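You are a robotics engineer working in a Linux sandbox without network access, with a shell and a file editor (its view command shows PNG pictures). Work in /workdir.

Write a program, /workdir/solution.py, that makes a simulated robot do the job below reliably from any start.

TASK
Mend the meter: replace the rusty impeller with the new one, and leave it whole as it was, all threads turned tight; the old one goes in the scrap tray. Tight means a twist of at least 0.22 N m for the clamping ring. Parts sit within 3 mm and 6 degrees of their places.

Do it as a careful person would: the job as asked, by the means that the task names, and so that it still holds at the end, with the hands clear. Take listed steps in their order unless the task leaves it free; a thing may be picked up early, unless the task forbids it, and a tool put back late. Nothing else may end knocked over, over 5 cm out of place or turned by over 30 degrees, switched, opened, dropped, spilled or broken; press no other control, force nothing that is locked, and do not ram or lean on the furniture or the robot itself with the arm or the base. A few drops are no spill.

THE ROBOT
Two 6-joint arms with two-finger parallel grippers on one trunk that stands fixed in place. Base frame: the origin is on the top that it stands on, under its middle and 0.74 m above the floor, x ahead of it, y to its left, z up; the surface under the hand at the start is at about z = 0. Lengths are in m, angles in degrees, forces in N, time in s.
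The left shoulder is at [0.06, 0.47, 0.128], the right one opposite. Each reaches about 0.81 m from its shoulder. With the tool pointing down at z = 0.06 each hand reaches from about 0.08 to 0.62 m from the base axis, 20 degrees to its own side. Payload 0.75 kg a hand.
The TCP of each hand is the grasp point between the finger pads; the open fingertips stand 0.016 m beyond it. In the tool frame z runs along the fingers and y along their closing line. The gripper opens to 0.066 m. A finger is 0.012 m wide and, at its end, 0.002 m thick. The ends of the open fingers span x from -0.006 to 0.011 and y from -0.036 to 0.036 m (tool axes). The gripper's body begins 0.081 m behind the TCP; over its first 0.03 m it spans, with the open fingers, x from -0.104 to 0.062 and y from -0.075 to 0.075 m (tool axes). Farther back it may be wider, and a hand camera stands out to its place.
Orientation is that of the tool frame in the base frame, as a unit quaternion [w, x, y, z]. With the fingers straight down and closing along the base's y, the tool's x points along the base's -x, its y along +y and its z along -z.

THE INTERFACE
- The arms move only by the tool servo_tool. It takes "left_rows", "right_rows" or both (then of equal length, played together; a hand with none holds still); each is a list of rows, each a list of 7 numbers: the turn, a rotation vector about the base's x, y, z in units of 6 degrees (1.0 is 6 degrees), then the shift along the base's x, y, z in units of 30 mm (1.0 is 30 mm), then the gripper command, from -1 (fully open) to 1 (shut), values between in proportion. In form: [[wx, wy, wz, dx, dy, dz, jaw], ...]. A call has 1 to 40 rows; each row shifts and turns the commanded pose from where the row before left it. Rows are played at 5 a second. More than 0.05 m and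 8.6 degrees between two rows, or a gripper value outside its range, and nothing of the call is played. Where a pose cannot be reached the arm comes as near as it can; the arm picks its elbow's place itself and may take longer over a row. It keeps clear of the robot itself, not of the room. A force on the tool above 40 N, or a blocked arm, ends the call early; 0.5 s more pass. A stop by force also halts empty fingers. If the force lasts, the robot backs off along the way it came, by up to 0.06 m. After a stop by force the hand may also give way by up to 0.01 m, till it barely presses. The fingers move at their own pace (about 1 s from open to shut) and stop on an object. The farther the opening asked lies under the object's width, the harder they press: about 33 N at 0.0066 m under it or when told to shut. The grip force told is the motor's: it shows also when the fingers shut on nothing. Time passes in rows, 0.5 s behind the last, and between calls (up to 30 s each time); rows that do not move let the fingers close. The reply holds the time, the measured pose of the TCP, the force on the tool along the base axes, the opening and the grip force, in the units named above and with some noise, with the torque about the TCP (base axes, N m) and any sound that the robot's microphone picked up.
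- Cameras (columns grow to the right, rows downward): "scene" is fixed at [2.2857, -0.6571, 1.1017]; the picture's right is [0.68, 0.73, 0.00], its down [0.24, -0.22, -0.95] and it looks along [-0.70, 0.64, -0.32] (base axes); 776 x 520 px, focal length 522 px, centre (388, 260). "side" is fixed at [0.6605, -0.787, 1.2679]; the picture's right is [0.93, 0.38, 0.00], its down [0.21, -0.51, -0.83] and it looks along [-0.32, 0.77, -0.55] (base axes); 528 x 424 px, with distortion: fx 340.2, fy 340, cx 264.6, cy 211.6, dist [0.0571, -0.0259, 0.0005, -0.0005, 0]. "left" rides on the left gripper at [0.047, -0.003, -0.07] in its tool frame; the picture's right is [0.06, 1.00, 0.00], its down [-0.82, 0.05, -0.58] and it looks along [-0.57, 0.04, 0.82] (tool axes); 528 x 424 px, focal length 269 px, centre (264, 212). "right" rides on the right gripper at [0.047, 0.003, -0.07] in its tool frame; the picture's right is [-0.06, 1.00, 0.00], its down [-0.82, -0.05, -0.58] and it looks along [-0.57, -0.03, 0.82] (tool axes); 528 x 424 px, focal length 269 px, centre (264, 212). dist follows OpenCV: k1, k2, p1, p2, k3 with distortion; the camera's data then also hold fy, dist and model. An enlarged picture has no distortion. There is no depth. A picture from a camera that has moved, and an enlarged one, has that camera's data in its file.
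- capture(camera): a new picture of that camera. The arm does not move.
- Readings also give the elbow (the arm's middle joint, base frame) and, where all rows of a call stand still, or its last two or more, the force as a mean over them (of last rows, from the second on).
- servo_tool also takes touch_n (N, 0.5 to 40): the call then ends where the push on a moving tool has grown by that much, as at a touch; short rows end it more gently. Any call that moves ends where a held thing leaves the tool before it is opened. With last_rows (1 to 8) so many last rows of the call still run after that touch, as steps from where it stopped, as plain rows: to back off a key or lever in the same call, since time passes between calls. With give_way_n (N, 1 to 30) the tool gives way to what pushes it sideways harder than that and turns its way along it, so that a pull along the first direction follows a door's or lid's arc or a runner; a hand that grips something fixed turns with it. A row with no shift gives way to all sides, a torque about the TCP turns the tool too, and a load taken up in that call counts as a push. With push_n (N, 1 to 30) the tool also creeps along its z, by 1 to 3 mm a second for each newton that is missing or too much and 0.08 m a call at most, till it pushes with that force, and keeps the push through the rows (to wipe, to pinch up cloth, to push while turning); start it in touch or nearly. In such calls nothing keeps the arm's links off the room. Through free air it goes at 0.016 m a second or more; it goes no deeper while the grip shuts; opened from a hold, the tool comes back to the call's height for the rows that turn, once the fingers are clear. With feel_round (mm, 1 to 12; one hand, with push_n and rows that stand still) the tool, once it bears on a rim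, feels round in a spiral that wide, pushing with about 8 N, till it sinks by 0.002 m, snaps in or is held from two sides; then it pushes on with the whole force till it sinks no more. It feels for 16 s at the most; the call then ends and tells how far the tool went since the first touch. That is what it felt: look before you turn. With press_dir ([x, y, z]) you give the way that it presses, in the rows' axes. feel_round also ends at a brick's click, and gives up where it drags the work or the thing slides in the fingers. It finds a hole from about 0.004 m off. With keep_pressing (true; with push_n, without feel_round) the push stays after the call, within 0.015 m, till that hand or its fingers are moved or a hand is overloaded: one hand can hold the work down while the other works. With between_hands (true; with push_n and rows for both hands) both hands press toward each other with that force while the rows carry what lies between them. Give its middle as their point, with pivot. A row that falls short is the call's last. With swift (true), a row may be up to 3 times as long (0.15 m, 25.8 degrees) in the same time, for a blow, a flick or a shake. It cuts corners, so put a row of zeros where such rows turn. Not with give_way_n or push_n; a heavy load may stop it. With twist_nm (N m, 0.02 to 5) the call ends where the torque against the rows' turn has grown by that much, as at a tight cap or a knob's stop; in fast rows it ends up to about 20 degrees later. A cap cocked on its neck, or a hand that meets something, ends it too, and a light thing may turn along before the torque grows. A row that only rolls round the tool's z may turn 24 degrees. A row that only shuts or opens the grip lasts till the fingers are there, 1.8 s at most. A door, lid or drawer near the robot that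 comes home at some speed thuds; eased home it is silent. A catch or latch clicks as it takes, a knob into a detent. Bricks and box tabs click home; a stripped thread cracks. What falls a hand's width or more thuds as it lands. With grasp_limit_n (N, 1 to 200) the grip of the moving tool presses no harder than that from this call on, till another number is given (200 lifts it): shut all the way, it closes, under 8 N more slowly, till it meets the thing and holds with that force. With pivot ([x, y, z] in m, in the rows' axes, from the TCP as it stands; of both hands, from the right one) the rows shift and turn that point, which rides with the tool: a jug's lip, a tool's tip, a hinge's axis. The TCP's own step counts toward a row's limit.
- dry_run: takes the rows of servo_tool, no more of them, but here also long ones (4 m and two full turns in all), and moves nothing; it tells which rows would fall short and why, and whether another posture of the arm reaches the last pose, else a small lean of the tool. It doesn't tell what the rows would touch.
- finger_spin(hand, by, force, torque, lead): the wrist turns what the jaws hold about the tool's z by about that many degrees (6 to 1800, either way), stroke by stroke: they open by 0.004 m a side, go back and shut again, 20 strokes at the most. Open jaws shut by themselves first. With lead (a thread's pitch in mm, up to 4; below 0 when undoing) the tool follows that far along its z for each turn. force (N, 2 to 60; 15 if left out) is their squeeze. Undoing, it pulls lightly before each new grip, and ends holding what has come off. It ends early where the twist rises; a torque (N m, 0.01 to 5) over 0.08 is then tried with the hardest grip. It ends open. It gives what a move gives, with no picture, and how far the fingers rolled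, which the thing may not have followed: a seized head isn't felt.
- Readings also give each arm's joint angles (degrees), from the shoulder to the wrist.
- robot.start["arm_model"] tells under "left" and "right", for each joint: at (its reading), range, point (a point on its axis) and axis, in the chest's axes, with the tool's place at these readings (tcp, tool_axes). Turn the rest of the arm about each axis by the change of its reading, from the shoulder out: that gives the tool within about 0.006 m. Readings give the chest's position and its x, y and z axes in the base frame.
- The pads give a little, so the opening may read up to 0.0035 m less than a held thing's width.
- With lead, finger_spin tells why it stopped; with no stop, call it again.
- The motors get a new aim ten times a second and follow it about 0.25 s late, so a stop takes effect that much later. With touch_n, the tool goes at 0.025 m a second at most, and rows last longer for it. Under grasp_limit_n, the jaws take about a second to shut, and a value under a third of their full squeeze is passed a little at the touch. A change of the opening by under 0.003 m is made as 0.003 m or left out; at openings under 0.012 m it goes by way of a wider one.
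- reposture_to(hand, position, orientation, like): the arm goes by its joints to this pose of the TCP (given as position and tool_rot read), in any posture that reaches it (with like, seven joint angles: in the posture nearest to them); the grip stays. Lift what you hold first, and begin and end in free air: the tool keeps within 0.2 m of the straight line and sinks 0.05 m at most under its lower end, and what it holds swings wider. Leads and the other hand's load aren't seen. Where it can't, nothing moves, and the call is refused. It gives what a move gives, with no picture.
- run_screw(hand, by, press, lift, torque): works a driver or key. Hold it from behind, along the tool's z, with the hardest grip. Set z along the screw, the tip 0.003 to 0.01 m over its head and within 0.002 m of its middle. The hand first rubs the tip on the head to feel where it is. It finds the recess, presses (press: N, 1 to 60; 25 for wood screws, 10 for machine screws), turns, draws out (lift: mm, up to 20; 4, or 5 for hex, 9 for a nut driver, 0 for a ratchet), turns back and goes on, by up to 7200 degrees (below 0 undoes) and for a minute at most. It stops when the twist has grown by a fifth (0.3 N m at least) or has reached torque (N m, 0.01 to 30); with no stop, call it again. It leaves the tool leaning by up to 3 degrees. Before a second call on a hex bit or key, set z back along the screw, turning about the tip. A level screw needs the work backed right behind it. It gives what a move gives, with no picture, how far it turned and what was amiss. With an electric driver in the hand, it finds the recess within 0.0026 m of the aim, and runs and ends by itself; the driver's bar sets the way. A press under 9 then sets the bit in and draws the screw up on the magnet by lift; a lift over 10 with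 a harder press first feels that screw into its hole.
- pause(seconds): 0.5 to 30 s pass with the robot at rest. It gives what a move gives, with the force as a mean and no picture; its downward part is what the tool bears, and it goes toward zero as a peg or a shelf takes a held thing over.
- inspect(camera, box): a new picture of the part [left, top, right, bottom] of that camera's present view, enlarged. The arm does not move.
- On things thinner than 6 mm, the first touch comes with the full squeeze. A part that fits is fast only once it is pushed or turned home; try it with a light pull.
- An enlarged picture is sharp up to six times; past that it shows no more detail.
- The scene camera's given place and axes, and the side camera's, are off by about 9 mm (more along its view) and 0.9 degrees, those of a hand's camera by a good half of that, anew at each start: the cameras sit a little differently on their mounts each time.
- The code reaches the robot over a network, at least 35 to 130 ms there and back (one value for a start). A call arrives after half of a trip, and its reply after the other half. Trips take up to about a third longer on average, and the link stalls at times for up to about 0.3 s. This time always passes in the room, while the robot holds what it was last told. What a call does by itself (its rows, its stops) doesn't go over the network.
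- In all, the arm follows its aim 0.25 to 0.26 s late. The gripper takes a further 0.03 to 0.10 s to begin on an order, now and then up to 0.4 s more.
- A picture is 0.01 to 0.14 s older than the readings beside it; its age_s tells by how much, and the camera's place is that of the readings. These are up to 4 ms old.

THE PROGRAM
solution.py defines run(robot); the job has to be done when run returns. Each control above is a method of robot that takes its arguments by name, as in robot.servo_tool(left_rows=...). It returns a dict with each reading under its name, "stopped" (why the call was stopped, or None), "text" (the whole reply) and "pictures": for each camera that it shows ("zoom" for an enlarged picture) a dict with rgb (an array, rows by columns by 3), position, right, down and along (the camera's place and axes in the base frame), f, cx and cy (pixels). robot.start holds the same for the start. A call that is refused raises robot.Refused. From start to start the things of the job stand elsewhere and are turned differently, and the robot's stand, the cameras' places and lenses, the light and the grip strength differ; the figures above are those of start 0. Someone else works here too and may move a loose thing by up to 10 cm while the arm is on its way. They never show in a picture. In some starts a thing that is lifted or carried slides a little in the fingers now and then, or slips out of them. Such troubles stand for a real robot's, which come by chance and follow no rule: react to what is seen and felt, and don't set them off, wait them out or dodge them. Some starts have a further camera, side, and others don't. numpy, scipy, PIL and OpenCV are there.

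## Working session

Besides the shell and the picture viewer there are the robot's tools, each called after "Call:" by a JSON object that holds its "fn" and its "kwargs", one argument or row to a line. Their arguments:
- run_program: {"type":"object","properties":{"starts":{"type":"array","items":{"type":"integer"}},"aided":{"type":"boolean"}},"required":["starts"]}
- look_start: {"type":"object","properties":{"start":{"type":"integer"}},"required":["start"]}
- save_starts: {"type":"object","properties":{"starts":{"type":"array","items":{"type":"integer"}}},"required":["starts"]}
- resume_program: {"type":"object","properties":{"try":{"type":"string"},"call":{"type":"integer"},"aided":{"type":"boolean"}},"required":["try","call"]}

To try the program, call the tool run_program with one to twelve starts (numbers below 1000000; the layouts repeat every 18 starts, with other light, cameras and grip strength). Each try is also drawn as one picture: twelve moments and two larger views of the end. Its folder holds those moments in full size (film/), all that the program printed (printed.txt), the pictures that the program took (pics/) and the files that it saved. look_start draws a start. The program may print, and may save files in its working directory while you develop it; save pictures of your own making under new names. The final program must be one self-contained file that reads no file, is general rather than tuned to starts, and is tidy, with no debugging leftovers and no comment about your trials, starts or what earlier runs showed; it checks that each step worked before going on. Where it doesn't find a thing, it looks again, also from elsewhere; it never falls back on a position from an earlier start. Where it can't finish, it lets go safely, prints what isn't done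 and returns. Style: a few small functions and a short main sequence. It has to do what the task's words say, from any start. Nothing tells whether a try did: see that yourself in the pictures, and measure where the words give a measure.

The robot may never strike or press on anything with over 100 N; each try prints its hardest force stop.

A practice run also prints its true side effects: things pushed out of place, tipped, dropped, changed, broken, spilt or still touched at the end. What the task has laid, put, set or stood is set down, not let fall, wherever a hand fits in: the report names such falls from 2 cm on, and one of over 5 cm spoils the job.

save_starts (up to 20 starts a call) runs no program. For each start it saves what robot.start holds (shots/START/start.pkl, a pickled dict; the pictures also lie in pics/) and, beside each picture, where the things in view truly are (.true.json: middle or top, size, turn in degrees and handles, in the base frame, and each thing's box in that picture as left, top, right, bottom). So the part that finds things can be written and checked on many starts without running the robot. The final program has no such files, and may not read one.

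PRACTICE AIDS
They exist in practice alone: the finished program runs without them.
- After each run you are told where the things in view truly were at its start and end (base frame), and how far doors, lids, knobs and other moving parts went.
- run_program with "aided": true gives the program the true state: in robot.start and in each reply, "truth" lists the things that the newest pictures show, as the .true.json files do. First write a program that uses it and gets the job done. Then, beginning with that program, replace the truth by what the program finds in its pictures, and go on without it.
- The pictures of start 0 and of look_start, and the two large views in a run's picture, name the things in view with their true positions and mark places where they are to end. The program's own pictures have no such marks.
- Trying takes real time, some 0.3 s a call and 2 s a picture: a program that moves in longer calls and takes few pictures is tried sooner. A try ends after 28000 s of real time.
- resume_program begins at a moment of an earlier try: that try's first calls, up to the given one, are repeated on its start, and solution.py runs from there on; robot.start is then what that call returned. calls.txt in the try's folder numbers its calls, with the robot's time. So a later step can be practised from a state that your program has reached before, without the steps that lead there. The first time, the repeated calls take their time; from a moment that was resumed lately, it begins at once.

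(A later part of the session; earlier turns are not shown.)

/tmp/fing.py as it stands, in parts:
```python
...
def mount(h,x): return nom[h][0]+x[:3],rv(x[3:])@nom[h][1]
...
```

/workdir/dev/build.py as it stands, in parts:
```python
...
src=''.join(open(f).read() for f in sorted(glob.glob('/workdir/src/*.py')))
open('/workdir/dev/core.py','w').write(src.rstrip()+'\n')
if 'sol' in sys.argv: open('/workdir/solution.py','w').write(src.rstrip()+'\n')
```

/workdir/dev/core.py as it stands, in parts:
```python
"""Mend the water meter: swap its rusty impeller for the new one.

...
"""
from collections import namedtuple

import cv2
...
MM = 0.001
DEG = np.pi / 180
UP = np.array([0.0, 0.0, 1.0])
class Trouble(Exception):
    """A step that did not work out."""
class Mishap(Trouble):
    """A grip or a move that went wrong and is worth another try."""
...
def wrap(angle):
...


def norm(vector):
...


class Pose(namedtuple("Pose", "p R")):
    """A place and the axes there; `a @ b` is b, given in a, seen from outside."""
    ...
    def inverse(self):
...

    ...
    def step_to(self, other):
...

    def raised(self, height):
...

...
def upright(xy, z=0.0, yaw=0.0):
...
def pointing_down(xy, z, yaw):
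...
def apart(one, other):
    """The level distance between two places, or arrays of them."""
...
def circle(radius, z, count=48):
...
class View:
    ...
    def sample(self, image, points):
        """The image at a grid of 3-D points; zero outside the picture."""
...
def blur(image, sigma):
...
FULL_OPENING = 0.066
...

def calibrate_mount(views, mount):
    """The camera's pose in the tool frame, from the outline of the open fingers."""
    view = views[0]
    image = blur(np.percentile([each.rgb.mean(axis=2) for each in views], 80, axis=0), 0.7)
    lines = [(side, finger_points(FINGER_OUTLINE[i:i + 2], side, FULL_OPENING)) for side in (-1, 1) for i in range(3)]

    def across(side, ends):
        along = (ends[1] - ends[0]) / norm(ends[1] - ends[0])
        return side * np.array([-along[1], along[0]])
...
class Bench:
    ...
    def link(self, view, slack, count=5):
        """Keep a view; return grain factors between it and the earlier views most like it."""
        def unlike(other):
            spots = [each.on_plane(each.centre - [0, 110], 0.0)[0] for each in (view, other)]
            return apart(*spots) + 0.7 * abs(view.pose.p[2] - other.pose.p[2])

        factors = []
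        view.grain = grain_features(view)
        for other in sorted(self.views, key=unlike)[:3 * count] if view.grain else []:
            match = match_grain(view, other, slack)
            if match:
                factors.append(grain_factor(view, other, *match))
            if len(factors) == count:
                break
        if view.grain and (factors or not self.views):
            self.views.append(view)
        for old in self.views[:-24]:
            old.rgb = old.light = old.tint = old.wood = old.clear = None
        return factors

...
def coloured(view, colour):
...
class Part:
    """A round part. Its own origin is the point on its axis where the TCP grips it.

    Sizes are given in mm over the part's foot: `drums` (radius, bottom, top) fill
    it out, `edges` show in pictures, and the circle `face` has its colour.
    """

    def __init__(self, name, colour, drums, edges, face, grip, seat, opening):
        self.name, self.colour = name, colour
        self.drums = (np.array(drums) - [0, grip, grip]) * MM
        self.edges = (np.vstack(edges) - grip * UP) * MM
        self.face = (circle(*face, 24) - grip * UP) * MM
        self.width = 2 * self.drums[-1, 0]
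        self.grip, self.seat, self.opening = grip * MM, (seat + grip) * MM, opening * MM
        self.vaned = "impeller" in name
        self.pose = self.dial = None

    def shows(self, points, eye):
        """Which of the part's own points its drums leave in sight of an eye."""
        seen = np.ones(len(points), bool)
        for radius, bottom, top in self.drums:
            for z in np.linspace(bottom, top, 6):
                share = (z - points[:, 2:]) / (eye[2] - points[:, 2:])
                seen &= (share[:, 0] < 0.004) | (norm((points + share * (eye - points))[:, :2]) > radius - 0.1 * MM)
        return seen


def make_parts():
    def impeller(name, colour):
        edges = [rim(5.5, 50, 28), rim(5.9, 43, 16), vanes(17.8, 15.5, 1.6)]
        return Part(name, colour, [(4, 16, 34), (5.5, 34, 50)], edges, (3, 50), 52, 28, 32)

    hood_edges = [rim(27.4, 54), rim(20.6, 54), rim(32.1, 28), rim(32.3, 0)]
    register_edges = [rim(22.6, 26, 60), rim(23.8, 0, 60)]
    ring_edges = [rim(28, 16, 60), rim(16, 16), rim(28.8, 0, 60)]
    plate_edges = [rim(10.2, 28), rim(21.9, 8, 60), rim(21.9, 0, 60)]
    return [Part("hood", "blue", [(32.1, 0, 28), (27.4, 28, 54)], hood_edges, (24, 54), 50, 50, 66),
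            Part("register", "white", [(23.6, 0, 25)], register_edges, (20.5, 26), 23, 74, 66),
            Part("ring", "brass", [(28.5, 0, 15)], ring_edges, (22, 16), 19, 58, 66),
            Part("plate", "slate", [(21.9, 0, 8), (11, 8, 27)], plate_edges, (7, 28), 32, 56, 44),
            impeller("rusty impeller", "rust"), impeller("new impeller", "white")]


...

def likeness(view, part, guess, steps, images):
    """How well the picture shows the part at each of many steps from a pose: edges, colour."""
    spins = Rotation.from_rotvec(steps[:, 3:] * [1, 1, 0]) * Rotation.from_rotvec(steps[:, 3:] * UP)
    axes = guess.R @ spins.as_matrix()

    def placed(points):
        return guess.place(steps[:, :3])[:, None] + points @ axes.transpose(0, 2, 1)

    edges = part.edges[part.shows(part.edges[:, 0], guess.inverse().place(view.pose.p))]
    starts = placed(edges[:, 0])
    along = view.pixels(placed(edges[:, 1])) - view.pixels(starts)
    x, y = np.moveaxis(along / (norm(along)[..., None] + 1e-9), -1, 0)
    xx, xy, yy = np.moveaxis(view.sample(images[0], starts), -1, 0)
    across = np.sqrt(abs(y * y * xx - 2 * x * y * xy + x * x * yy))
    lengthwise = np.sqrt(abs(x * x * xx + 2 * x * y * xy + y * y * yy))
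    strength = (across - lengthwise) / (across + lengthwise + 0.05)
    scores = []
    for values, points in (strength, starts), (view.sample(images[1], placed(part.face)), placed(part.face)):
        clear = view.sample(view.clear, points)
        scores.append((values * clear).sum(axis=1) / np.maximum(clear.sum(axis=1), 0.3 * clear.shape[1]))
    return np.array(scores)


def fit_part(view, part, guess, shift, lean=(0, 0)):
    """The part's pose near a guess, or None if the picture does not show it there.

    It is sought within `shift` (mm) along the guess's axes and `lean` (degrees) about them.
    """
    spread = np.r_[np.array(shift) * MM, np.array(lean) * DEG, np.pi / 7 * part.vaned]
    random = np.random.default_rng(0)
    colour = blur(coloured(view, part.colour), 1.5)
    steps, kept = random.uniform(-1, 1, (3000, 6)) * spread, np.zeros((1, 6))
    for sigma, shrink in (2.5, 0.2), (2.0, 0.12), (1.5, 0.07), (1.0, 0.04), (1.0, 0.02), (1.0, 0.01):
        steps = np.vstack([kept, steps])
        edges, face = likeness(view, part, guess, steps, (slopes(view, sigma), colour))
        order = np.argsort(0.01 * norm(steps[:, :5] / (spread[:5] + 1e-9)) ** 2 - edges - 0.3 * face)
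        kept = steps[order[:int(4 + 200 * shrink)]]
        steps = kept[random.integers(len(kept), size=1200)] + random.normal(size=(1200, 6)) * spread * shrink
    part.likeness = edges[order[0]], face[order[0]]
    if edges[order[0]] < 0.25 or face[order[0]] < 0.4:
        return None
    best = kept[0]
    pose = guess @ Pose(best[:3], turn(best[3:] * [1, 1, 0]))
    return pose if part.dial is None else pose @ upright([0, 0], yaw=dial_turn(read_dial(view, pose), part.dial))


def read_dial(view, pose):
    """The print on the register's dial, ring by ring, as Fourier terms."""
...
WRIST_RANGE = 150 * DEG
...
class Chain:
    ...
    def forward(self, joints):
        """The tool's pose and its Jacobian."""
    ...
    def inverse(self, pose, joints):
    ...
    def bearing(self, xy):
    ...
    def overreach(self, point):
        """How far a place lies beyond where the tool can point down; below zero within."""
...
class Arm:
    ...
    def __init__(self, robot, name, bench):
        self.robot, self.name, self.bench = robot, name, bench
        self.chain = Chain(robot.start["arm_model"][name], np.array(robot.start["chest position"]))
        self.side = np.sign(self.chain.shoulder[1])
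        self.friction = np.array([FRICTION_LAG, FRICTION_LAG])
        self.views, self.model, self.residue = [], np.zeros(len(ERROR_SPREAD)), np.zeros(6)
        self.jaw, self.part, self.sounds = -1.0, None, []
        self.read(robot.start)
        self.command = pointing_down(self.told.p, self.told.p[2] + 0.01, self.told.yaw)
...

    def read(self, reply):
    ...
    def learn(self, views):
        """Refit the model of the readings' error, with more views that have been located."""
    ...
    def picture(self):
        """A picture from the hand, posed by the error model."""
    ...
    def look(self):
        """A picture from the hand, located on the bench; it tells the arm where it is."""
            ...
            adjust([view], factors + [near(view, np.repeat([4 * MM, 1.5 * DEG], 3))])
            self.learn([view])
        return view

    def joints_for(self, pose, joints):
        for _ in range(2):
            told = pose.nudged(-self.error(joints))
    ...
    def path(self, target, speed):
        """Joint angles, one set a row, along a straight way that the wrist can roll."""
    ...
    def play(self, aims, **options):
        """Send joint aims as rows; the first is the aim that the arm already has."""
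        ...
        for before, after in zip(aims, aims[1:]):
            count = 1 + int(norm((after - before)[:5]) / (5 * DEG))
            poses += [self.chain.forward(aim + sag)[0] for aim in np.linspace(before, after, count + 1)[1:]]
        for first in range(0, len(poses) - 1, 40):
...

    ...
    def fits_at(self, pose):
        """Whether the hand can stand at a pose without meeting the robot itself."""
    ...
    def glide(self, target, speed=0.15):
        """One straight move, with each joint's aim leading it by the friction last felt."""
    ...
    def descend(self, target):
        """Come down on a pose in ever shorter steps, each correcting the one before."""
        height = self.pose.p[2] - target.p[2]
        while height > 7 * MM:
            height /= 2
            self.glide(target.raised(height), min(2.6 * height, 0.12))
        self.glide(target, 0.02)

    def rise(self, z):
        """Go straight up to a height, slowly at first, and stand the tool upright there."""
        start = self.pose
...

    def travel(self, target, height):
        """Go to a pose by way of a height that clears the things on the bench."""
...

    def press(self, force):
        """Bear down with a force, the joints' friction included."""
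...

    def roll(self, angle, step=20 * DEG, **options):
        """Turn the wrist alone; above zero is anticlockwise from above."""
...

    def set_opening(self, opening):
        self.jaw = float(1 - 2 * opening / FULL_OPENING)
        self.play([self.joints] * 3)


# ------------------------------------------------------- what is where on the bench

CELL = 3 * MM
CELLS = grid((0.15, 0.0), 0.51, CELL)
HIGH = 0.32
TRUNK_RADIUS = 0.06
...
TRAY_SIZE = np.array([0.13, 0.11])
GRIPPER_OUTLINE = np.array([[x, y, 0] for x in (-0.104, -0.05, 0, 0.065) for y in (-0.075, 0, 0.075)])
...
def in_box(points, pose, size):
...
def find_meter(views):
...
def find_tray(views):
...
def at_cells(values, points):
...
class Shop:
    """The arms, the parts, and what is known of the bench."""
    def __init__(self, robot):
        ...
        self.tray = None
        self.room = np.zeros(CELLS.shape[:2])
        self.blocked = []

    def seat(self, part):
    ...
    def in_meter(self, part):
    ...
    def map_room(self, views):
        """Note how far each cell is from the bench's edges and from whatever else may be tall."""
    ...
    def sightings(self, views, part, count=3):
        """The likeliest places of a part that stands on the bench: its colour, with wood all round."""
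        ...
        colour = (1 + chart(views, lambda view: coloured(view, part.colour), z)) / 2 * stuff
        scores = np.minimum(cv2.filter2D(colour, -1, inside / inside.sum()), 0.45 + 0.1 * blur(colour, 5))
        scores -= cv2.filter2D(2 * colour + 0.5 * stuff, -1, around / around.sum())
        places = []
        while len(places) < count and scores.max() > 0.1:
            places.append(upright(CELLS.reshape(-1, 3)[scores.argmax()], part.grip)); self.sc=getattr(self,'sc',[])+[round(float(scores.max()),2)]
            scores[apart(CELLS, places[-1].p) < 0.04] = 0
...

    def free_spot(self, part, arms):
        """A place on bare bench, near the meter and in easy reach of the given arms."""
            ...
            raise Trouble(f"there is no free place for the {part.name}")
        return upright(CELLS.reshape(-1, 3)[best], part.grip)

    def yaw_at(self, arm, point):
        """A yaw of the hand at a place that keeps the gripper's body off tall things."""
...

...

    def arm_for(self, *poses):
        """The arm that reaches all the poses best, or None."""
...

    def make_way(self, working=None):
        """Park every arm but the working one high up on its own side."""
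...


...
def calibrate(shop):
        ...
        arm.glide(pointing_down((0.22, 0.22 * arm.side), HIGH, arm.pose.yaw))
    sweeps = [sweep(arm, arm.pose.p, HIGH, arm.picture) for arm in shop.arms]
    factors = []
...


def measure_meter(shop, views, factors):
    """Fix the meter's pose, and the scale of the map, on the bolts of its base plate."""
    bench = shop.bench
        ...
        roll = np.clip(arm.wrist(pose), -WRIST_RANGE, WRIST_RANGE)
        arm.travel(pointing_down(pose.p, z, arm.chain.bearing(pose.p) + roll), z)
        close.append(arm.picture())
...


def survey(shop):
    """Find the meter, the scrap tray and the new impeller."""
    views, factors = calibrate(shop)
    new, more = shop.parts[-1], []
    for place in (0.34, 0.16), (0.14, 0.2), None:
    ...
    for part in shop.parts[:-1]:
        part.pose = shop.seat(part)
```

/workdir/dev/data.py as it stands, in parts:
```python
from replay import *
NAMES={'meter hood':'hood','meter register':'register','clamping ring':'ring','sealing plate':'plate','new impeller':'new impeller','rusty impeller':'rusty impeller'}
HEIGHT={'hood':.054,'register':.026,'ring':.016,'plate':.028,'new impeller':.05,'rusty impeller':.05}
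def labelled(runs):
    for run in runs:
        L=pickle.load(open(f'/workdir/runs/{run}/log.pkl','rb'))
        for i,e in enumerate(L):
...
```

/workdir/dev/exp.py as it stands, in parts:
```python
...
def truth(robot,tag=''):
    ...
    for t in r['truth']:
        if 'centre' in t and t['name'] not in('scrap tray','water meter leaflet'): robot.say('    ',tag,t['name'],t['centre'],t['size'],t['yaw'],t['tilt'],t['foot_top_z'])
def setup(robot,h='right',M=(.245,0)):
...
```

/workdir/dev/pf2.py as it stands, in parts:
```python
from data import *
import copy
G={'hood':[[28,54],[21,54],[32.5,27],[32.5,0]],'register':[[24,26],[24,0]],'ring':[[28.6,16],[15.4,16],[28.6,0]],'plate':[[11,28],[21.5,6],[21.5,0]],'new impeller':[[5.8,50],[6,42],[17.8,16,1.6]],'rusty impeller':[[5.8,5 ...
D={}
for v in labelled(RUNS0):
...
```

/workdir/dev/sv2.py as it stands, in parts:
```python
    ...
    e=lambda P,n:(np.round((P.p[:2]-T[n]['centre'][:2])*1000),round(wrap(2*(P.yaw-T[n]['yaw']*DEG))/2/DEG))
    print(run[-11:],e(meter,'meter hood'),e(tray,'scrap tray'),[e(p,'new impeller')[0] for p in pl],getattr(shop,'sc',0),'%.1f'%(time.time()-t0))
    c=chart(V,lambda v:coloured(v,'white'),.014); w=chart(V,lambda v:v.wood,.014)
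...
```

```bash
cd /workdir; python3 - <<'E'
def sub(path, pairs):
    s=open(path).read()
    for a,b in pairs:
        assert s.count(a)==1,(path,a,s.count(a))
        s=s.replace(a,b)
    open(path,'w').write(s)

sub('src/10_geometry.py',[('from collections import namedtuple\n','import copy\nfrom collections import namedtuple\n')])
sub('src/30_bench.py',[('''        for old in self.views[:-24]:
            old.rgb = old.light = old.tint = old.wood = old.clear = None
''','')])
sub('src/35_parts.py',[
('''    it out, `edges` show in pictures, and the circle `face` has its colour.
''','''    it out, `edges` show in pictures, and the circle `face` has its colour. In the
    meter its foot goes in at the height `entry` and comes to rest at `seat`.
'''),
('grip, seat, opening):\n        self.name','grip, entry, seat, opening):\n        self.name'),
('''        self.grip, self.seat, self.opening = grip * MM, (seat + grip) * MM, opening * MM
''','''        self.grip, self.opening = grip * MM, opening * MM
        self.entry, self.seat = (entry + grip) * MM, (seat + grip) * MM
'''),
('52, 28, 32)','52, 66, 28, 32)'),('50, 50, 66)','50, 100, 50, 66)'),('23, 74, 66)','23, 84, 74, 66)'),('19, 58, 66)','19, 84, 58, 66)'),('32, 56, 44)','32, 78, 56, 44)'),
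])
s=open('src/40_arm.py').read()
sub('src/40_arm.py',[
('self.jaw, self.part, self.sounds = -1.0, None, []','self.jaw, self.part, self.hold, self.sounds = -1.0, None, None, []'),
('''            self.learn([view])
        return view
''','''            self.learn([view])
        whole = copy.copy(view)
        view.rgb = view.light = view.tint = view.wood = view.clear = None
        return whole
'''),
('''            count = 1 + int(norm((after - before)[:5]) / (5 * DEG))
''','''            step = self.chain.forward(before)[0].step_to(self.chain.forward(after)[0])
            count = 1 + int(max(norm(step[:3]) / 0.045, norm(step[3:]) / (8.2 * DEG)))
'''),
(s[s.index('        height = self.pose.p[2] - target.p[2]\n        while'):s.index('    def rise')],'''        height = self.pose.p[2] - target.p[2]
        while height > 7 * MM:
            step = min(height / 2, 0.015)
            height -= step
            self.glide(target.raised(height), 2.6 * step)
        self.glide(target, 0.02)

'''),
(s[s.index('    def travel'):s.index('    def press')],''),
('step=20 * DEG','step=8 * DEG'),
('''    def set_opening(self, opening):
        self.jaw = float(1 - 2 * opening / FULL_OPENING)
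        self.play([self.joints] * 3)
''','''    def set_opening(self, opening):
        self.jaw = float(1 - 2 * opening / FULL_OPENING)
        self.play([self.joints] * 3)

    def holds(self, part):
        return self.jaw == 1 and abs(self.opening - part.width) < 4 * MM
'''),
])
s=open('src/50_survey.py').read()
sub('src/50_survey.py',[
('self.room = np.zeros(CELLS.shape[:2])\n        self.blocked = []','self.room = norm(CELLS) - TRUNK_RADIUS\n        self.blocked = []'),
('''        scores = np.minimum(cv2.filter2D(colour, -1, inside / inside.sum()), 0.45 + 0.1 * blur(colour, 5))
        scores -= cv2.filter2D(2 * colour + 0.5 * stuff, -1, around / around.sum())
''','''        filled = cv2.filter2D(colour, -1, inside / inside.sum())
        scores = np.minimum(filled, 0.45 + 0.1 * filled) - cv2.filter2D(2 * colour + stuff / 2, -1, around / around.sum())
'''),
("; self.sc=getattr(self,'sc',[])+[round(float(scores.max()),2)]",''),
(s[s.index('    def yaw_at'):s.index('    def arm_for')],'''    def grip_for(self, arm, *places):
        """A pose of the hand on a part that keeps the gripper off tall things at all the part's places."""
        def cost(hand):
            room, roll = at_cells(self.room, hand.place(GRIPPER_OUTLINE)), abs(arm.wrist(hand))
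            return np.maximum(0.03 - room, 0).sum() + 0.01 * roll + (roll > WRIST_RANGE)

        def fits(hand):
            inward = hand.p * [1, 1, 0] / norm(hand.p[:2])
            return norm(hand.p[:2]) > 0.2 or arm.fits_at(Pose(hand.p - 0.01 * (inward + UP), hand.R))

        grips = [pointing_down((0, 0), 0, yaw) for yaw in np.arange(0, 360, 15) * DEG]
        for grip in sorted(grips, key=lambda grip: sum(cost(place @ grip) for place in places)):
            if all(fits(place @ grip) for place in places):
                return grip
        raise Trouble("the hand does not fit in beside the robot's trunk")

'''),
(s[s.index('    def make_way'):s.index('def calibrate')],'''    def roomy(self, point):
        """The nearest place where a hand can roll freely."""
        if at_cells(self.room, point) > 0.115:
            return point
        return CELLS.reshape(-1, 3)[np.where(self.room > 0.125, apart(CELLS, point), 9).argmin()]

    def travel(self, arm, target, height):
        """Take a hand to a pose by way of a height that clears the things on the bench."""
        def far(one, other):
            return apart(one.p, other.p) > 0.015 or abs(arm.wrist(one) - arm.wrist(other)) > 10 * DEG

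        if far(arm.pose, target):
            arm.rise(height)
            start, z = arm.pose, max(height, arm.pose.p[2])
            for place, yaw in (self.roomy(start.p), start.yaw), (self.roomy(target.p), target.yaw), (target.p, target.yaw):
                if far(arm.pose, pointing_down(place, z, yaw)):
                    arm.glide(pointing_down(place, z, yaw))
        arm.glide(target, 0.12)

    def make_way(self, working=None):
        """Park every arm but the working one high up on its own side."""
        for arm in self.arms:
            place = (0.3, 0.45 * arm.side)
            if arm is not working and apart(arm.pose.p, place) > 0.03:
                self.travel(arm, pointing_down(place, HIGH, arm.chain.bearing(place)), HIGH)

    def sweep(self, arm, place, z):
        """Six pictures all round from one place."""
        way = 1 if arm.wrist(arm.pose) < 0 else -1
        self.travel(arm, pointing_down(place, z, arm.chain.bearing(place) - way * WRIST_RANGE), z)
        views = [arm.picture()]
        for _ in range(5):
            arm.roll(way * 60 * DEG)
            views.append(arm.picture())
        return views

    def outlooks(self, views):
        """The given views of the bench, and then ever more of them from other places."""
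        yield views
        for x, y in (0.34, 0.16), (0.34, -0.16), (0.16, 0.26), (0.16, -0.26):
            arm = self.arms[y < 0]
            self.make_way(arm)
            views = views + self.sweep(arm, (x, y), HIGH)
            yield views


'''),
('sweeps = [sweep(arm, arm.pose.p, HIGH, arm.picture) for arm in shop.arms]','sweeps = [shop.sweep(arm, arm.pose.p, HIGH) for arm in shop.arms]'),
('arm.travel(pointing_down(pose.p, z, arm.chain.bearing(pose.p) + roll), z)','shop.travel(arm, pointing_down(pose.p, z, arm.chain.bearing(pose.p) + roll), z)'),
(s[s.index('    new, more = shop.parts[-1], []'):s.index('    measure_meter(shop, views, factors)\n    for part')],'''    for seen in shop.outlooks(views):
        meter, shop.tray = find_meter(seen), find_tray(seen)
        if meter and shop.tray:
            break
    else:
        raise Trouble("the meter or the scrap tray is nowhere to be seen")
    shop.bench.pose = meter
    shop.map_room(seen)
'''),
('''        part.pose = shop.seat(part)
''','''        part.pose = shop.seat(part)
    shop.choose_sighting(shop.parts[-1], seen)
'''),
('''    def free_spot(''','''    def choose_sighting(self, part, views):
        """Note where a part seems to stand, looking from elsewhere till it shows in someone's reach."""
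        for seen in self.outlooks(views):
            for place in self.sightings(seen, part):
                if self.arm_for(place.raised(0.06)) and all(apart(place.p, miss) > 0.015 for miss in part.misses):
                    part.pose = place
                    return
        raise Trouble(f"the {part.name} is nowhere to be seen")

    def free_spot('''),
])
sub('src/35_parts.py',[('        self.pose = self.dial = None\n','        self.pose, self.dial, self.misses = None, None, []\n')])
E
cat > src/60_handling.py <<'E'


# -------------------------------------------------------- picking and placing

TRAVEL_HEIGHT = 0.15
HEADROOM = 0.028
TRAY_FLOOR = 4 * MM


def take_hold(shop, arm, part, grip, height=TRAVEL_HEIGHT):
    """Close the hand on a part, looking on the way down; `grip` is the hand's pose on it."""
    arm.set_opening(part.opening)
    heights = [0.035, 0] if shop.in_meter(part) else [0.06, 0.03, 0]
    shop.travel(arm, (part.pose @ grip).raised(heights[0]), height)
    for height in heights[1:]:
        view = arm.look()
        if not shop.in_meter(part):
            sight(view, part)
        elif part.colour == "white" and not part.vaned and part.dial is None:
            part.dial = read_dial(view, part.pose)
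        arm.descend((part.pose @ grip).raised(height))
    if norm(arm.pose.p - part.pose.p) > 5 * MM:
        raise Mishap(f"the fingers do not get down round the {part.name}")
    arm.set_opening(0)
    if not arm.holds(part):
        raise Mishap(f"the fingers missed the {part.name}")
    hold = arm.pose.inverse() @ part.pose
    arm.part, arm.hold = part, Pose(hold.p * [1, 0, 1], hold.R)


def sight(view, part):
    """Correct the pose of a part that stands free."""
    before, pose = part.pose, fit_part(view, part, part.pose, (14, 14, 0))
    if pose is None:
        raise Mishap(f"the {part.name} is not where it was")
    part.pose = pose
    if abs(wrap(pose.yaw - before.yaw)) > 20 * DEG:
        raise Mishap(f"the {part.name} has been turned")


def check_hold(arm):
    """Look where the hand is and how the part now sits in it; return the view."""
    view, part = arm.look(), arm.part
    if not arm.holds(part):
        raise Mishap(f"the {part.name} slipped out")
    tool = view.pose @ arm.mount.inverse()
    square = pointing_down(arm.hold.p * [1, 0, 1], arm.hold.p[2], 0)
    pose = fit_part(view, part, tool @ square, (8, 1.5, 8), (1.5, 10))
    if pose:
        spin = (square.inverse() @ arm.hold).yaw if part.dial is None else 0
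        arm.hold = tool.inverse() @ pose @ upright((0, 0), yaw=spin)
    return view


def shows_under(arm, view, goal, mask):
    """Whether the mask covers the place where the held part is to stand, as far as it shows."""
    part, held = arm.part, (arm.pose @ arm.hold).inverse()
    radius = max(part.drums[0, 0], 0.02) + 0.01
    points = np.vstack([circle(share * radius, goal.p[2] - part.grip) for share in (0.3, 0.65, 1)]) + goal.p * [1, 1, 0]
    seen = part.shows(held.place(points), held.place(view.pose.p)) & (view.sample(view.clear, points[None])[0] > 0)
    return seen.sum() < 10 or view.sample(mask.astype(np.float32), points[None])[0][seen].mean() > 0.7


def lower(shop, arm, goal):
    """Carry the held part to a pose and bear on it lightly there."""
    part = arm.part
    carry = part.entry + HEADROOM
    into_meter = apart(goal.p, shop.bench.pose.p) < 0.01
    into_tray = in_box(goal.p, shop.tray, TRAY_SIZE)
    shop.travel(arm, (goal @ arm.hold.inverse()).raised(carry - goal.p[2]), carry)
    view = check_hold(arm)
    if into_tray and not shows_under(arm, view, goal, coloured(view, "red")):
        shop.tray = None
        raise Mishap("the scrap tray is not where it was")
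    if not into_meter and not into_tray and not shows_under(arm, view, goal, view.wood):
        shop.blocked.append(goal.p)
        raise Mishap(f"the place for the {part.name} is taken")
    if into_meter:
        arm.descend((goal @ arm.hold.inverse()).raised(part.entry + 6 * MM - goal.p[2]))
    else:
        arm.glide((goal @ arm.hold.inverse()).raised(0.035), 0.1)
    check_hold(arm)
    arm.descend(goal @ arm.hold.inverse())
    arm.glide((goal @ arm.hold.inverse()).raised(-5 * MM), 0.02)
    part.pose = arm.pose @ arm.hold
    if part.pose.p[2] - goal.p[2] > (3 if into_meter else 8) * MM:
        raise Mishap(f"the {part.name} does not go down")


def let_go(arm, height=0.035):
    arm.press(0)
    arm.set_opening(arm.part.opening)
    arm.part = None
    arm.rise(arm.pose.p[2] + height)


def confirm(arm, part, goal, slack):
    """See that a part which has been let go stands upright at its goal."""
    pose = fit_part(arm.look(), part, goal, (8, 8, 4), (5, 5))
    if pose is None or apart(pose.p, goal.p) > slack or pose.p[2] - goal.p[2] > 3 * MM or pose.tilt > 5 * DEG:
        raise Mishap(f"the {part.name} does not stand as it should")
    return upright(pose.p, goal.p[2], pose.yaw)


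# ----------------------------------------------------- the ring and the hood

THREAD_TURNS = 3
THREAD_DEPTH = 5 * MM
TIGHT_TWIST = 0.4


def regrip(shop, arm, ring, turns, wrist):
    """Grip the ring, undone by so many turns, with the wrist rolled to a given angle."""
    if arm.part:
        let_go(arm)
    ring.pose = shop.seat(ring).raised(THREAD_DEPTH * np.clip(turns / THREAD_TURNS, 0, 1))
    yaw = arm.chain.bearing(ring.pose.p) + wrist - ring.pose.yaw
    take_hold(shop, arm, ring, pointing_down((0, 0), 0, yaw), max(arm.pose.p[2], 0.11))


def unscrew(shop, arm, ring):
    """Turn the ring till it comes away with a light pull."""
    shop.travel(arm, pointing_down(ring.pose.p, 0.13, arm.chain.bearing(ring.pose.p) - WRIST_RANGE), TRAVEL_HEIGHT)
    for stroke in range(8):
        turns = stroke * WRIST_RANGE / np.pi
        regrip(shop, arm, ring, turns, -WRIST_RANGE)
        arm.roll(2 * WRIST_RANGE)
        if turns > THREAD_TURNS - 1:
            start = arm.pose
            arm.glide(start.raised(0.016), 0.03)
            if arm.pose.p[2] - start.p[2] > 7 * MM:
                return
    raise Trouble("the ring does not come off")


def screw_on(shop, arm, ring):
    """Run the held ring down its thread, and turn it on in small steps till it is tight."""
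    turns, loose = 0, []
    for _ in range(7):
        start = arm.wrist(arm.pose)
        arm.roll(-WRIST_RANGE - start, 5 * DEG, twist_nm=0.15)
        if arm.stopped:
            while arm.twist < np.median(loose or 0.15) + TIGHT_TWIST and arm.wrist(arm.pose) > -WRIST_RANGE - 15 * DEG:
                arm.roll(-1.5 * DEG)
        turns += (start - arm.wrist(arm.pose)) / (2 * np.pi)
        if arm.twist >= np.median(loose or 0.15) + TIGHT_TWIST:
            if turns < THREAD_TURNS - 0.75:
                raise Mishap("the ring jams on its thread")
            return
        if not arm.stopped:
            loose.append(arm.twist)
        regrip(shop, arm, ring, THREAD_TURNS - turns, WRIST_RANGE)
    raise Mishap("the ring does not catch its thread")


def snap_on(arm):
    """Press the held hood down ever harder till it snaps home."""
    for force in range(12, 37, 4):
        if any("snap" in sound for sound in arm.sounds):
            return
        arm.press(force)
    if not any("snap" in sound for sound in arm.sounds):
        raise Mishap("the hood does not snap home")
E
cat > src/70_main.py <<'E'


# -------------------------------------------------------------------- the job

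def pick(shop, arm, part, goal):
    shop.make_way(arm)
    if part.name == "ring" and shop.in_meter(part):
        unscrew(shop, arm, part)
    else:
        take_hold(shop, arm, part, shop.grip_for(arm, part.pose, goal))
    arm.rise(part.entry + HEADROOM)
    if arm.pose.p[2] < part.entry + 5 * MM:
        raise Mishap(f"the {part.name} sticks")


def put(shop, arm, part, goal):
    """Set the held part down at a goal, and make it fast if that is its seat."""
    into_meter = apart(goal.p, shop.bench.pose.p) < 0.01
    arm.sounds.clear()
    if part.name == "ring":
        wrist = WRIST_RANGE if into_meter else 0
        hand = pointing_down(goal.p, 0, arm.chain.bearing(goal.p) + wrist)
        lower(shop, arm, upright(goal.p, goal.p[2] + THREAD_DEPTH * into_meter, (hand @ arm.hold).yaw))
    else:
        lower(shop, arm, goal)
    if into_meter and part.name == "ring":
        screw_on(shop, arm, part)
    if into_meter and part.name == "hood":
        snap_on(arm)
    let_go(arm, 0.045)
    pose = confirm(arm, part, goal, (2.5 if into_meter else 8) * MM)
    part.pose = goal if into_meter else pose


def recover(shop, arm, part):
    """After a mishap, get clear with the part still in hand, or find it again."""
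    if arm.part and arm.holds(part):
        arm.rise(part.entry + HEADROOM)
    else:
        arm.part = None
        arm.set_opening(max(part.opening, arm.opening))
        arm.rise(TRAVEL_HEIGHT)
    views = []
    if shop.tray is None or arm.part is None:
        views = shop.sweep(arm, shop.roomy(arm.pose.p), 0.2)
    if shop.tray is None:
        shop.tray = next(filter(None, map(find_tray, shop.outlooks(views))), None)
        if shop.tray is None:
            raise Trouble("the scrap tray is nowhere to be seen")
    if arm.part is None:
        if any(fit_part(view, part, shop.seat(part), (4, 4, 8), (8, 8)) for view in views):
            part.pose = shop.seat(part)
        else:
            shop.choose_sighting(part, views)


def bring(shop, part, choose_goal):
    """Move a part to its goal, by way of the bench where no one arm reaches both ends."""
    for _ in range(6):
        goal = choose_goal()
        high = [upright(pose.p, part.entry + HEADROOM) for pose in (part.pose, goal)]
        arm = next((arm for arm in shop.arms if arm.part), None) or shop.arm_for(*high) or shop.arm_for(high[0])
        if arm is None:
            raise Trouble(f"the {part.name} is out of reach")
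        direct = arm.chain.overreach(high[1].p) < 0
        if not direct:
            goal = shop.free_spot(part, shop.arms)
        try:
            if arm.part is None:
                pick(shop, arm, part, goal)
            put(shop, arm, part, goal)
            if direct:
                return
        except Mishap as mishap:
            print("Trying again:", mishap)
            recover(shop, arm, part)
    raise Trouble(f"the {part.name} could not be moved")


def lay_aside(shop, part):
    bring(shop, part, lambda: shop.free_spot(part, [shop.arm_for(shop.seat(part))]))


def scrap(shop, part):
    bring(shop, part, lambda: upright(shop.tray.p, TRAY_FLOOR + part.grip, part.pose.yaw))


def refit(shop, part):
    bring(shop, part, lambda: upright(shop.bench.pose.p, part.seat, part.pose.yaw) if part.vaned else shop.seat(part))


def give_up(shop):
    """Set down whatever is held, so that the hands can go clear."""
    for arm in shop.arms:
        if arm.part and arm.holds(arm.part):
            lower(shop, arm, shop.free_spot(arm.part, [arm]))
            let_go(arm)


def plan(shop):
    *cover, rusty, new = shop.parts
    steps = [(lay_aside, part) for part in cover] + [(scrap, rusty)]
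    return steps + [(refit, part) for part in [new] + cover[::-1]]


def run(robot):
    shop = Shop(robot)
    steps = plan(shop)
    try:
        survey(shop)
        while steps:
            action, part = steps[0]
            action(shop, part)
            steps.pop(0)
        print("The meter is mended.")
    except (Trouble, robot.Refused) as trouble:
        print(f"Stopped: {trouble}. Not done:", ", ".join(f"{action.__name__} {part.name}" for action, part in steps))
        give_up(shop)
    shop.make_way()
E
python3 - <<'E'
s=open('/workdir/src/50_survey.py').read()
s=s.replace("return upright(CELLS.reshape(-1, 3)[best], part.grip)","return upright(CELLS.reshape(-1, 3)[best], part.grip, part.pose.yaw)")
open('/workdir/src/50_survey.py','w').write(s)
E
cat > dev/harness.py <<'E'
"""dev wrapper: logs calls, fits and truth; checkpoints"""
import sys; sys.path.insert(0,'/workdir/dev')
import core, pickle, time, os, traceback, shutil, copy
from core import *
np.set_printoptions(precision=4, suppress=True, linewidth=220)
U=np.repeat([1000,57.3],3)
NAMES={'meter hood':'hood','meter register':'register','clamping ring':'ring','sealing plate':'plate','new impeller':'new impeller','rusty impeller':'rusty impeller','scrap tray':'tray'}
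HEIGHT={'hood':.054,'register':.026,'ring':.016,'plate':.028,'new impeller':.05,'rusty impeller':.05}
G=type('G',(),dict(n=0,t=0,depth=0,truth={},seen={},shop=None,f=None,views=[],fits=[]))
def say(*a): print(f'{G.n:4d} {G.t:6.1f}',' '*G.depth,*a,file=G.f,flush=True)
def r1(x,k=1): return np.round(np.asarray(x)*k,1)
class Robot:
    def __init__(s,robot): s.robot=robot; s.start=robot.start; s.Refused=robot.Refused
    def __getattr__(s,n):
        def call(**kw):
            r=getattr(s.robot,n)(**kw); G.n+=1; G.t=r.get('time_s',G.t); G.reply=r
            if r.get('stopped') or r.get('heard'): say('!!',r.get('stopped'),'| heard',r.get('heard'))
            if n=='capture':
                G.truth={NAMES[t['name']]:t for t in r.get('truth') or [] if t['name'] in NAMES}
                for k,t in G.truth.items():
                    o=G.seen.get(k)
                    if k in('tray','new impeller') and o and norm(np.subtract(o['centre'],t['centre']))>.004 and t['foot_top_z'][0]<.003 and o['foot_top_z'][0]<.003: say('** MOVED',k,o['centre'],t['centre'],o['yaw'],t['yaw'])
                    if t['tilt']>12 and (not o or abs(o['tilt']-t['tilt'])>5): say('** TILTED',k,t['centre'],t['tilt'])
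                    G.seen[k]=t
            return r
        return call
def brief(x):
    if isinstance(x,Part): return x.name
    if isinstance(x,Arm): return x.name
    if isinstance(x,Pose): return f'({r1(x.p,1000)} y{x.yaw/DEG:.0f} t{x.tilt/DEG:.1f})'
    if isinstance(x,float): return f'{x:.4g}'
    return ''
def trace(owner,name,after=None):
    f=getattr(owner,name)
    def g(*a,**k):
        if not after: say(name,*[b for b in map(brief,a) if b])
        G.depth+=1
        try: r=f(*a,**k)
        except Trouble as e:
            if not getattr(e,'told',0): e.told=1; say('XX',type(e).__name__,e)
            raise
        finally: G.depth-=1
        if after: after(r,*a,**k)
        return r
    g.__name__=name; setattr(owner,name,g)
def state(a): return f'p{r1(a.pose.p,1000)} wr{a.wrist(a.pose)/DEG:.0f} F{a.force} T{a.twist} w{a.opening*1000:.1f}'
def a_glide(r,a,t,*x,**k): say('  glide',a.name[0],'miss',r1(t.step_to(a.pose)*U),state(a))
def a_state(n): return lambda r,a,*x,**k: say(' ',n,a.name[0],*[brief(float(v)) for v in x],state(a))
def a_fit(r,view,part,guess,*x,**k):
    t=G.truth.get(part.name); e=''
    if t and r: e=f"err {r1(r.place([0,0,HEIGHT[part.name]/2-part.grip])-t['centre'],1000)} tilt {r.tilt/DEG:.1f}/{t['tilt']} yaw {r.yaw/DEG:.0f}/{t['yaw']}"
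    elif t: e=f"TRUE {t['centre']} tilt {t['tilt']}"
    say('FIT' if r else 'NOFIT',part.name,'pic',view.n,np.round(getattr(part,'likeness',0),2),'step',r1(guess.step_to(r)*U) if r else brief(guess),e)
    G.fits.append(dict(n=view.n,part=part.name,guess=tuple(guess),args=x,result=r and tuple(r),truth=t))
def a_picture(v,a): v.n=G.n; v.before=v.pose; G.views.append(dict(n=G.n,arm=a.name,f=v.f,centre=v.centre,view=v,truth=G.truth,opening=a.opening,part=a.part and a.part.name))
def a_look(v,a): say('  look',v.n,r1(v.before.step_to(v.pose)*U),'' if a.views and a.views[-1].n==v.n else 'UNLOCATED')
def a_survey(r,shop):
    T=G.seen; say('survey',brief(shop.bench.pose),T.get('hood',{}).get('centre'),'tray',brief(shop.tray),T.get('tray',{}).get('centre'),'new',brief(shop.parts[-1].pose),T.get('new impeller',{}).get('centre'))
def checkpoint(shop,k):
    arms=shop.arms; robots=[a.robot for a in arms]
    for a in arms:
        a.robot=None
        for v in a.views: v.rgb=v.light=v.tint=v.wood=v.clear=None
    pickle.dump((G.n,k,shop),open(f'ck{k}.pkl','wb'))
    for a,r in zip(arms,robots): a.robot=r
    say('CKPT',k,G.n)
def install():
    for n in 'lay_aside scrap refit pick put recover take_hold lower let_go unscrew screw_on snap_on give_up calibrate measure_meter confirm'.split()+EXTRA:
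        if hasattr(core,n): trace(core,n)
    for n in 'sweep make_way choose_sighting'.split():
        if hasattr(Shop,n): trace(Shop,n)
    trace(Arm,'glide',a_glide); trace(Arm,'picture',a_picture); trace(Arm,'look',a_look); trace(core,'fit_part',a_fit); trace(core,'survey',a_survey)
    for n in('press','roll','set_opening'): trace(Arm,n,a_state(n))
    core.print=lambda *a:(print(*a),say('PRINT',*a))
EXTRA=[]
def dump():
    arms={a.name:a for a in G.shop.arms} if G.shop else {}
    for d in G.views:
        v=d.pop('view'); d['pose']=tuple(v.pose); a=arms[d['arm']]; d['mount']=tuple(a.mount); d['wood']=a.wood
    pickle.dump(dict(views=G.views,fits=G.fits,meter=G.shop and G.shop.bench.pose and tuple(G.shop.bench.pose)),open('views.pkl','wb'))
def runner(resume=None,stop=99,then=None):
    def run(robot):
        G.f=open('log.txt','w'); shutil.copy('/workdir/dev/core.py','core_used.txt'); install(); robot=Robot(robot); k0=0
        realShop,realplan,realsurvey=core.Shop,core.plan,core.survey
        if resume:
            G.n,k0,shop=pickle.load(open('/workdir/runs/'+resume+'.pkl','rb'))
            for a in shop.arms: a.robot=robot
            core.survey=lambda shop:None
        else: shop=Shop(robot)
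        G.shop=shop; core.Shop=lambda robot:shop
        def plan(shop):
            def wrap_(k,action):
                def g(shop,part): checkpoint(shop,k); action(shop,part)
                g.__name__=action.__name__; return g
            steps=[(wrap_(k,a),p) for k,(a,p) in enumerate(realplan(shop))][k0:stop]
            return steps+([(then,shop.parts[0])] if then else [])
        core.plan=plan; t0=time.process_time()
        try: core.run(robot)
        except Exception: say(traceback.format_exc()); raise
        finally: say('END cpu %.0f'%(time.process_time()-t0)); dump()
    return run
E
cat > solution.py <<'E'
import sys; sys.path.insert(0,'/workdir/dev')
from harness import runner
run=runner()
E
python3 dev/build.py; python3 -c "import solution"; python3 -m pyflakes dev/core.py 2>/dev/null
```

```text
(no output)
```

Call:
{"fn": "run_program", "kwargs": {
  "starts": [0],
  "aided": true
}}

```text
start 0: the program crashed; ended at 60 s after 41 calls; force stops 0; side effects: none; picture: runs/021_start0/film.png
truly, at the start (base frame, m): new impeller middle [0.141, -0.167, 0.025], turned 99.0 degrees; meter register middle [0.245, 0.0, 0.087], turned 90.0 degrees; meter hood middle [0.245, 0.0, 0.077], turned 90.0 degrees; scrap top [0.02, 0.14, 0.004], turned 90.0 degrees; scrap tray middle [0.02, 0.14, 0.015], turned 90.0 degrees
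truly, at the end (base frame, m): new impeller middle [0.141, -0.167, 0.025], turned 99.0 degrees; meter register middle [0.245, 0.0, 0.087], turned 90.0 degrees; meter hood middle [0.245, 0.0, 0.077], turned 90.0 degrees; scrap top [0.02, 0.14, 0.004], turned 90.0 degrees; scrap tray middle [0.02, 0.14, 0.015], turned 90.0 degrees; water meter leaflet middle [-0.184, -0.03, 0.133], turned 90.0 degrees
Traceback (most recent call last):
  File "/workdir/dev/harness.py", line 98, in run
    try: core.run(robot)
         ~~~~~~~~^^^^^^^
  File "/workdir/dev/core.py", line 1268, in run
    action(shop, part)
    ~~~~~~^^^^^^^^^^^^
  File "/workdir/dev/harness.py", line 93, in g
    def g(shop,part): checkpoint(shop,k); action(shop,part)
                      ~~~~~~~~~~^^^^^^^^
  File "/workdir/dev/harness.py", line 64, in checkpoint
    pickle.dump((G.n,k,shop),open(f'ck{k}.pkl','wb'))
    ~~~~~~~~~~~^^^^^^^^^^^^^^^^^^^^^^^^^^^^^^^^^^^^^^
_pickle.PicklingError: Can't pickle <class 'core.Shop'>: it's not the same object as core.Shop
```

```bash
cd /workdir; python3 - <<'E'
s=open('dev/harness.py').read()
s=s.replace("G.shop=shop; core.Shop=lambda robot:shop\n        def plan(shop):\n","G.shop=shop; core.Shop=lambda robot:shop\n        def plan(shop):\n            core.Shop=realShop\n")
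open('dev/harness.py','w').write(s)
E
cut -c1-200 runs/021_start0/log.txt | head -40
```

```text
   0    0.0   calibrate
   1    1.2      glide l miss [ 0.6 -0.1 -2.3  0.2 -0.1 -0. ] p[321.5 147.5 269.5] wr51 F[-6.5  8.5 -5.1] T-0.08 w66.0
   2    2.3      glide l miss [ 0.  -0.8 -0.4 -0.1  0.   0. ] p[320.9 146.8 319.6] wr51 F[-7.1  9.4 -8.2] T0.02 w66.0
   3    3.9      glide l miss [ 1.3  3.   2.5 -0.2  0.   0.1] p[221.3 223.  322.5] wr57 F[ 4.6 -5.6  5. ] T-0.06 w66.0
   4    5.0      glide r miss [ 0.   0.9 -2.5 -0.1  0.2 -0. ] p[ 262.  -120.1  307.1] wr-60 F[-7.4 -9.7 -9.5] T-0.03 w66.0
   5    5.8      glide r miss [ 0.3  0.3 -2.  -0.3  0.2 -0. ] p[ 262.3 -120.7  318. ] wr-59 F[ 0.  -1.2 -5.6] T0.09 w66.0
   6    7.2      glide r miss [-0.4 -0.4  3.4 -0.1 -0.2 -0. ] p[ 219.6 -220.4  323.4] wr-57 F[3.6 6.1 6.5] T-0.07 w66.0
   6    7.2    sweep left 0.32
   7   10.5       glide l miss [-2.2  0.4  0.   0.  -0.2 -0.4] p[219.1 223.4 322.5] wr150 F[-1.5  3.1 -3.9] T-0.1 w66.0
   8   11.3       glide l miss [-0.5 -0.7 -0.9  0.2  0.   0.1] p[220.8 222.3 319.1] wr150 F[-0.3 -0.4  3.1] T0.02 w66.0
  10   13.5       roll l -1.047 p[221.  222.8 318.5] wr91 F[-0.4  0.   1. ] T0.05 w66.0
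  12   15.7       roll l -1.047 p[220.3 222.6 318. ] wr31 F[-2.   2.4 -2.2] T0.1 w66.0
  14   17.9       roll l -1.047 p[220.7 223.1 317.9] wr-29 F[-1.2  0.6 -0.5] T0.1 w66.0
  16   20.1       roll l -1.047 p[221.7 223.  317.6] wr-89 F[ 0.4  1.4 -0.7] T0.05 w66.0
  18   22.3       roll l -1.047 p[222.  222.7 317.6] wr-149 F[ 1.  -2.2  3.5] T0.07 w66.0
  19   22.3    sweep right 0.32
  20   25.9       glide r miss [ 0.1 -0.3  0.7  0.3 -0.2  0.5] p[ 219.7 -220.7  324.1] wr-149 F[-2.  -3.9 -5.8] T0.13 w66.0
  21   26.6       glide r miss [ 0.  -1.  -0.8 -0.2  0.  -0.2] p[ 219.6 -221.4  319.2] wr-150 F[4.1 4.6 6.1] T0.12 w66.0
  23   28.8       roll r 1.047 p[ 218.5 -220.9  318.2] wr-91 F[2.9 5.  4.3] T-0.13 w66.0
  25   31.0       roll r 1.047 p[ 218.5 -221.   318. ] wr-31 F[1.7 5.1 5.4] T-0.12 w66.0
  27   33.2       roll r 1.047 p[ 218.6 -221.7  317.9] wr29 F[1.3 1.6 2.6] T-0.11 w66.0
  29   35.4       roll r 1.047 p[ 218.8 -222.   317.8] wr89 F[ 0.8 -0.1 -0.4] T-0.08 w66.0
  31   37.7       roll r 1.047 p[ 218.8 -221.6  317.9] wr149 F[1.  2.6 1.2] T-0.11 w66.0
  32   37.7   measure_meter
  32   37.7    make_way left
  33   47.9       glide r miss [ 0.1  1.1  0.3  0.3 -0.1  1.4] p[ 300.1 -448.9  320.3] wr1 F[-5.3 -0.4 -5.9] T0.13 w66.0
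  34   48.7       glide r miss [ 0.2 -0.9  0.5  0.3 -0.2 -0. ] p[ 300.2 -450.9  320.5] wr0 F[0.6 0.4 1.7] T0.15 w66.0
  35   50.9      glide l miss [-22.2  56.   -2.7   0.2   0.1  -0.9] p[220.8  56.  313.6] wr-112 F[  5.4 -11.7   8.4] T-0.07 w66.0
  36   52.0      glide l miss [-22.6  57.    2.8  -0.    0.1   0.1] p[220.4  57.  319.2] wr-111 F[-2.8  6.9 -8.3] T-0.04 w66.0
  37   53.6      glide l miss [ 0.4  1.4 -0.9  0.2  0.1  0.3] p[243.4   1.4 219.1] wr-111 F[-3.   7.3 -2.6] T0.01 w66.0
  39   59.7      glide l miss [ 1.5 -2.  -4.2 -0.4 -0.1 -0.1] p[244.5  -2.  217.4] wr69 F[ 2.  -6.4  0.8] T-0.12 w66.0
  40   60.4      glide l miss [-0.5 -0.4 -0.2  0.2  0.  -0.1] p[242.5  -0.4 219.8] wr69 F[-2.1  8.9 -5.8] T-0.07 w66.0
  41   60.4   choose_sighting new impeller
  41   60.4  survey ([242.9  -1.6   0. ] y91 t0.0) [0.245, 0.0, 0.077] tray ([  9. 135.   0.] y90 t0.0) [0.02, 0.14, 0.015] new ([ 141. -168.   52.] y-0 t0.0) [0.141, -0.167, 0.025]
  41   60.4  Traceback (most recent call last):
  File "/workdir/dev/harness.py", line 98, in run
    try: core.run(robot)
         ~~~~~~~~^^^^^^^
  File "/workdir/dev/core.py", line 1268, in run
    action(shop, part)
```

Call:
{"fn": "run_program", "kwargs": {
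  "starts": [0],
  "aided": true
}}

```text
start 0: the program ran to its end; ended at 496 s after 362 calls; force stops 0; side effects: none; picture: runs/022_start0/film.png
truly, at the start (base frame, m): new impeller middle [0.141, -0.167, 0.025], turned 99.0 degrees; meter register middle [0.245, 0.0, 0.087], turned 90.0 degrees; meter hood middle [0.245, 0.0, 0.077], turned 90.0 degrees; scrap top [0.02, 0.14, 0.004], turned 90.0 degrees; scrap tray middle [0.02, 0.14, 0.015], turned 90.0 degrees
truly, at the end (base frame, m): new impeller middle [0.141, -0.167, 0.025], turned 99.0 degrees; sealing plate middle [0.327, -0.283, 0.014], turned 90.0 degrees; meter register middle [0.255, -0.19, 0.013], turned 95.0 degrees; clamping ring middle [0.374, -0.179, 0.008], turned 31.0 degrees; meter hood middle [0.384, -0.064, 0.027], turned 91.0 degrees; rusty impeller middle [0.009, 0.128, 0.029], turned 90.0 degrees; scrap top [0.02, 0.14, 0.004], turned 90.0 degrees
Trying again: the hood does not stand as it should
Trying again: the rusty impeller does not stand as it should
Stopped: the rusty impeller is nowhere to be seen. Not done: scrap rusty impeller, refit new impeller, refit plate, refit ring, refit register, refit hood
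```

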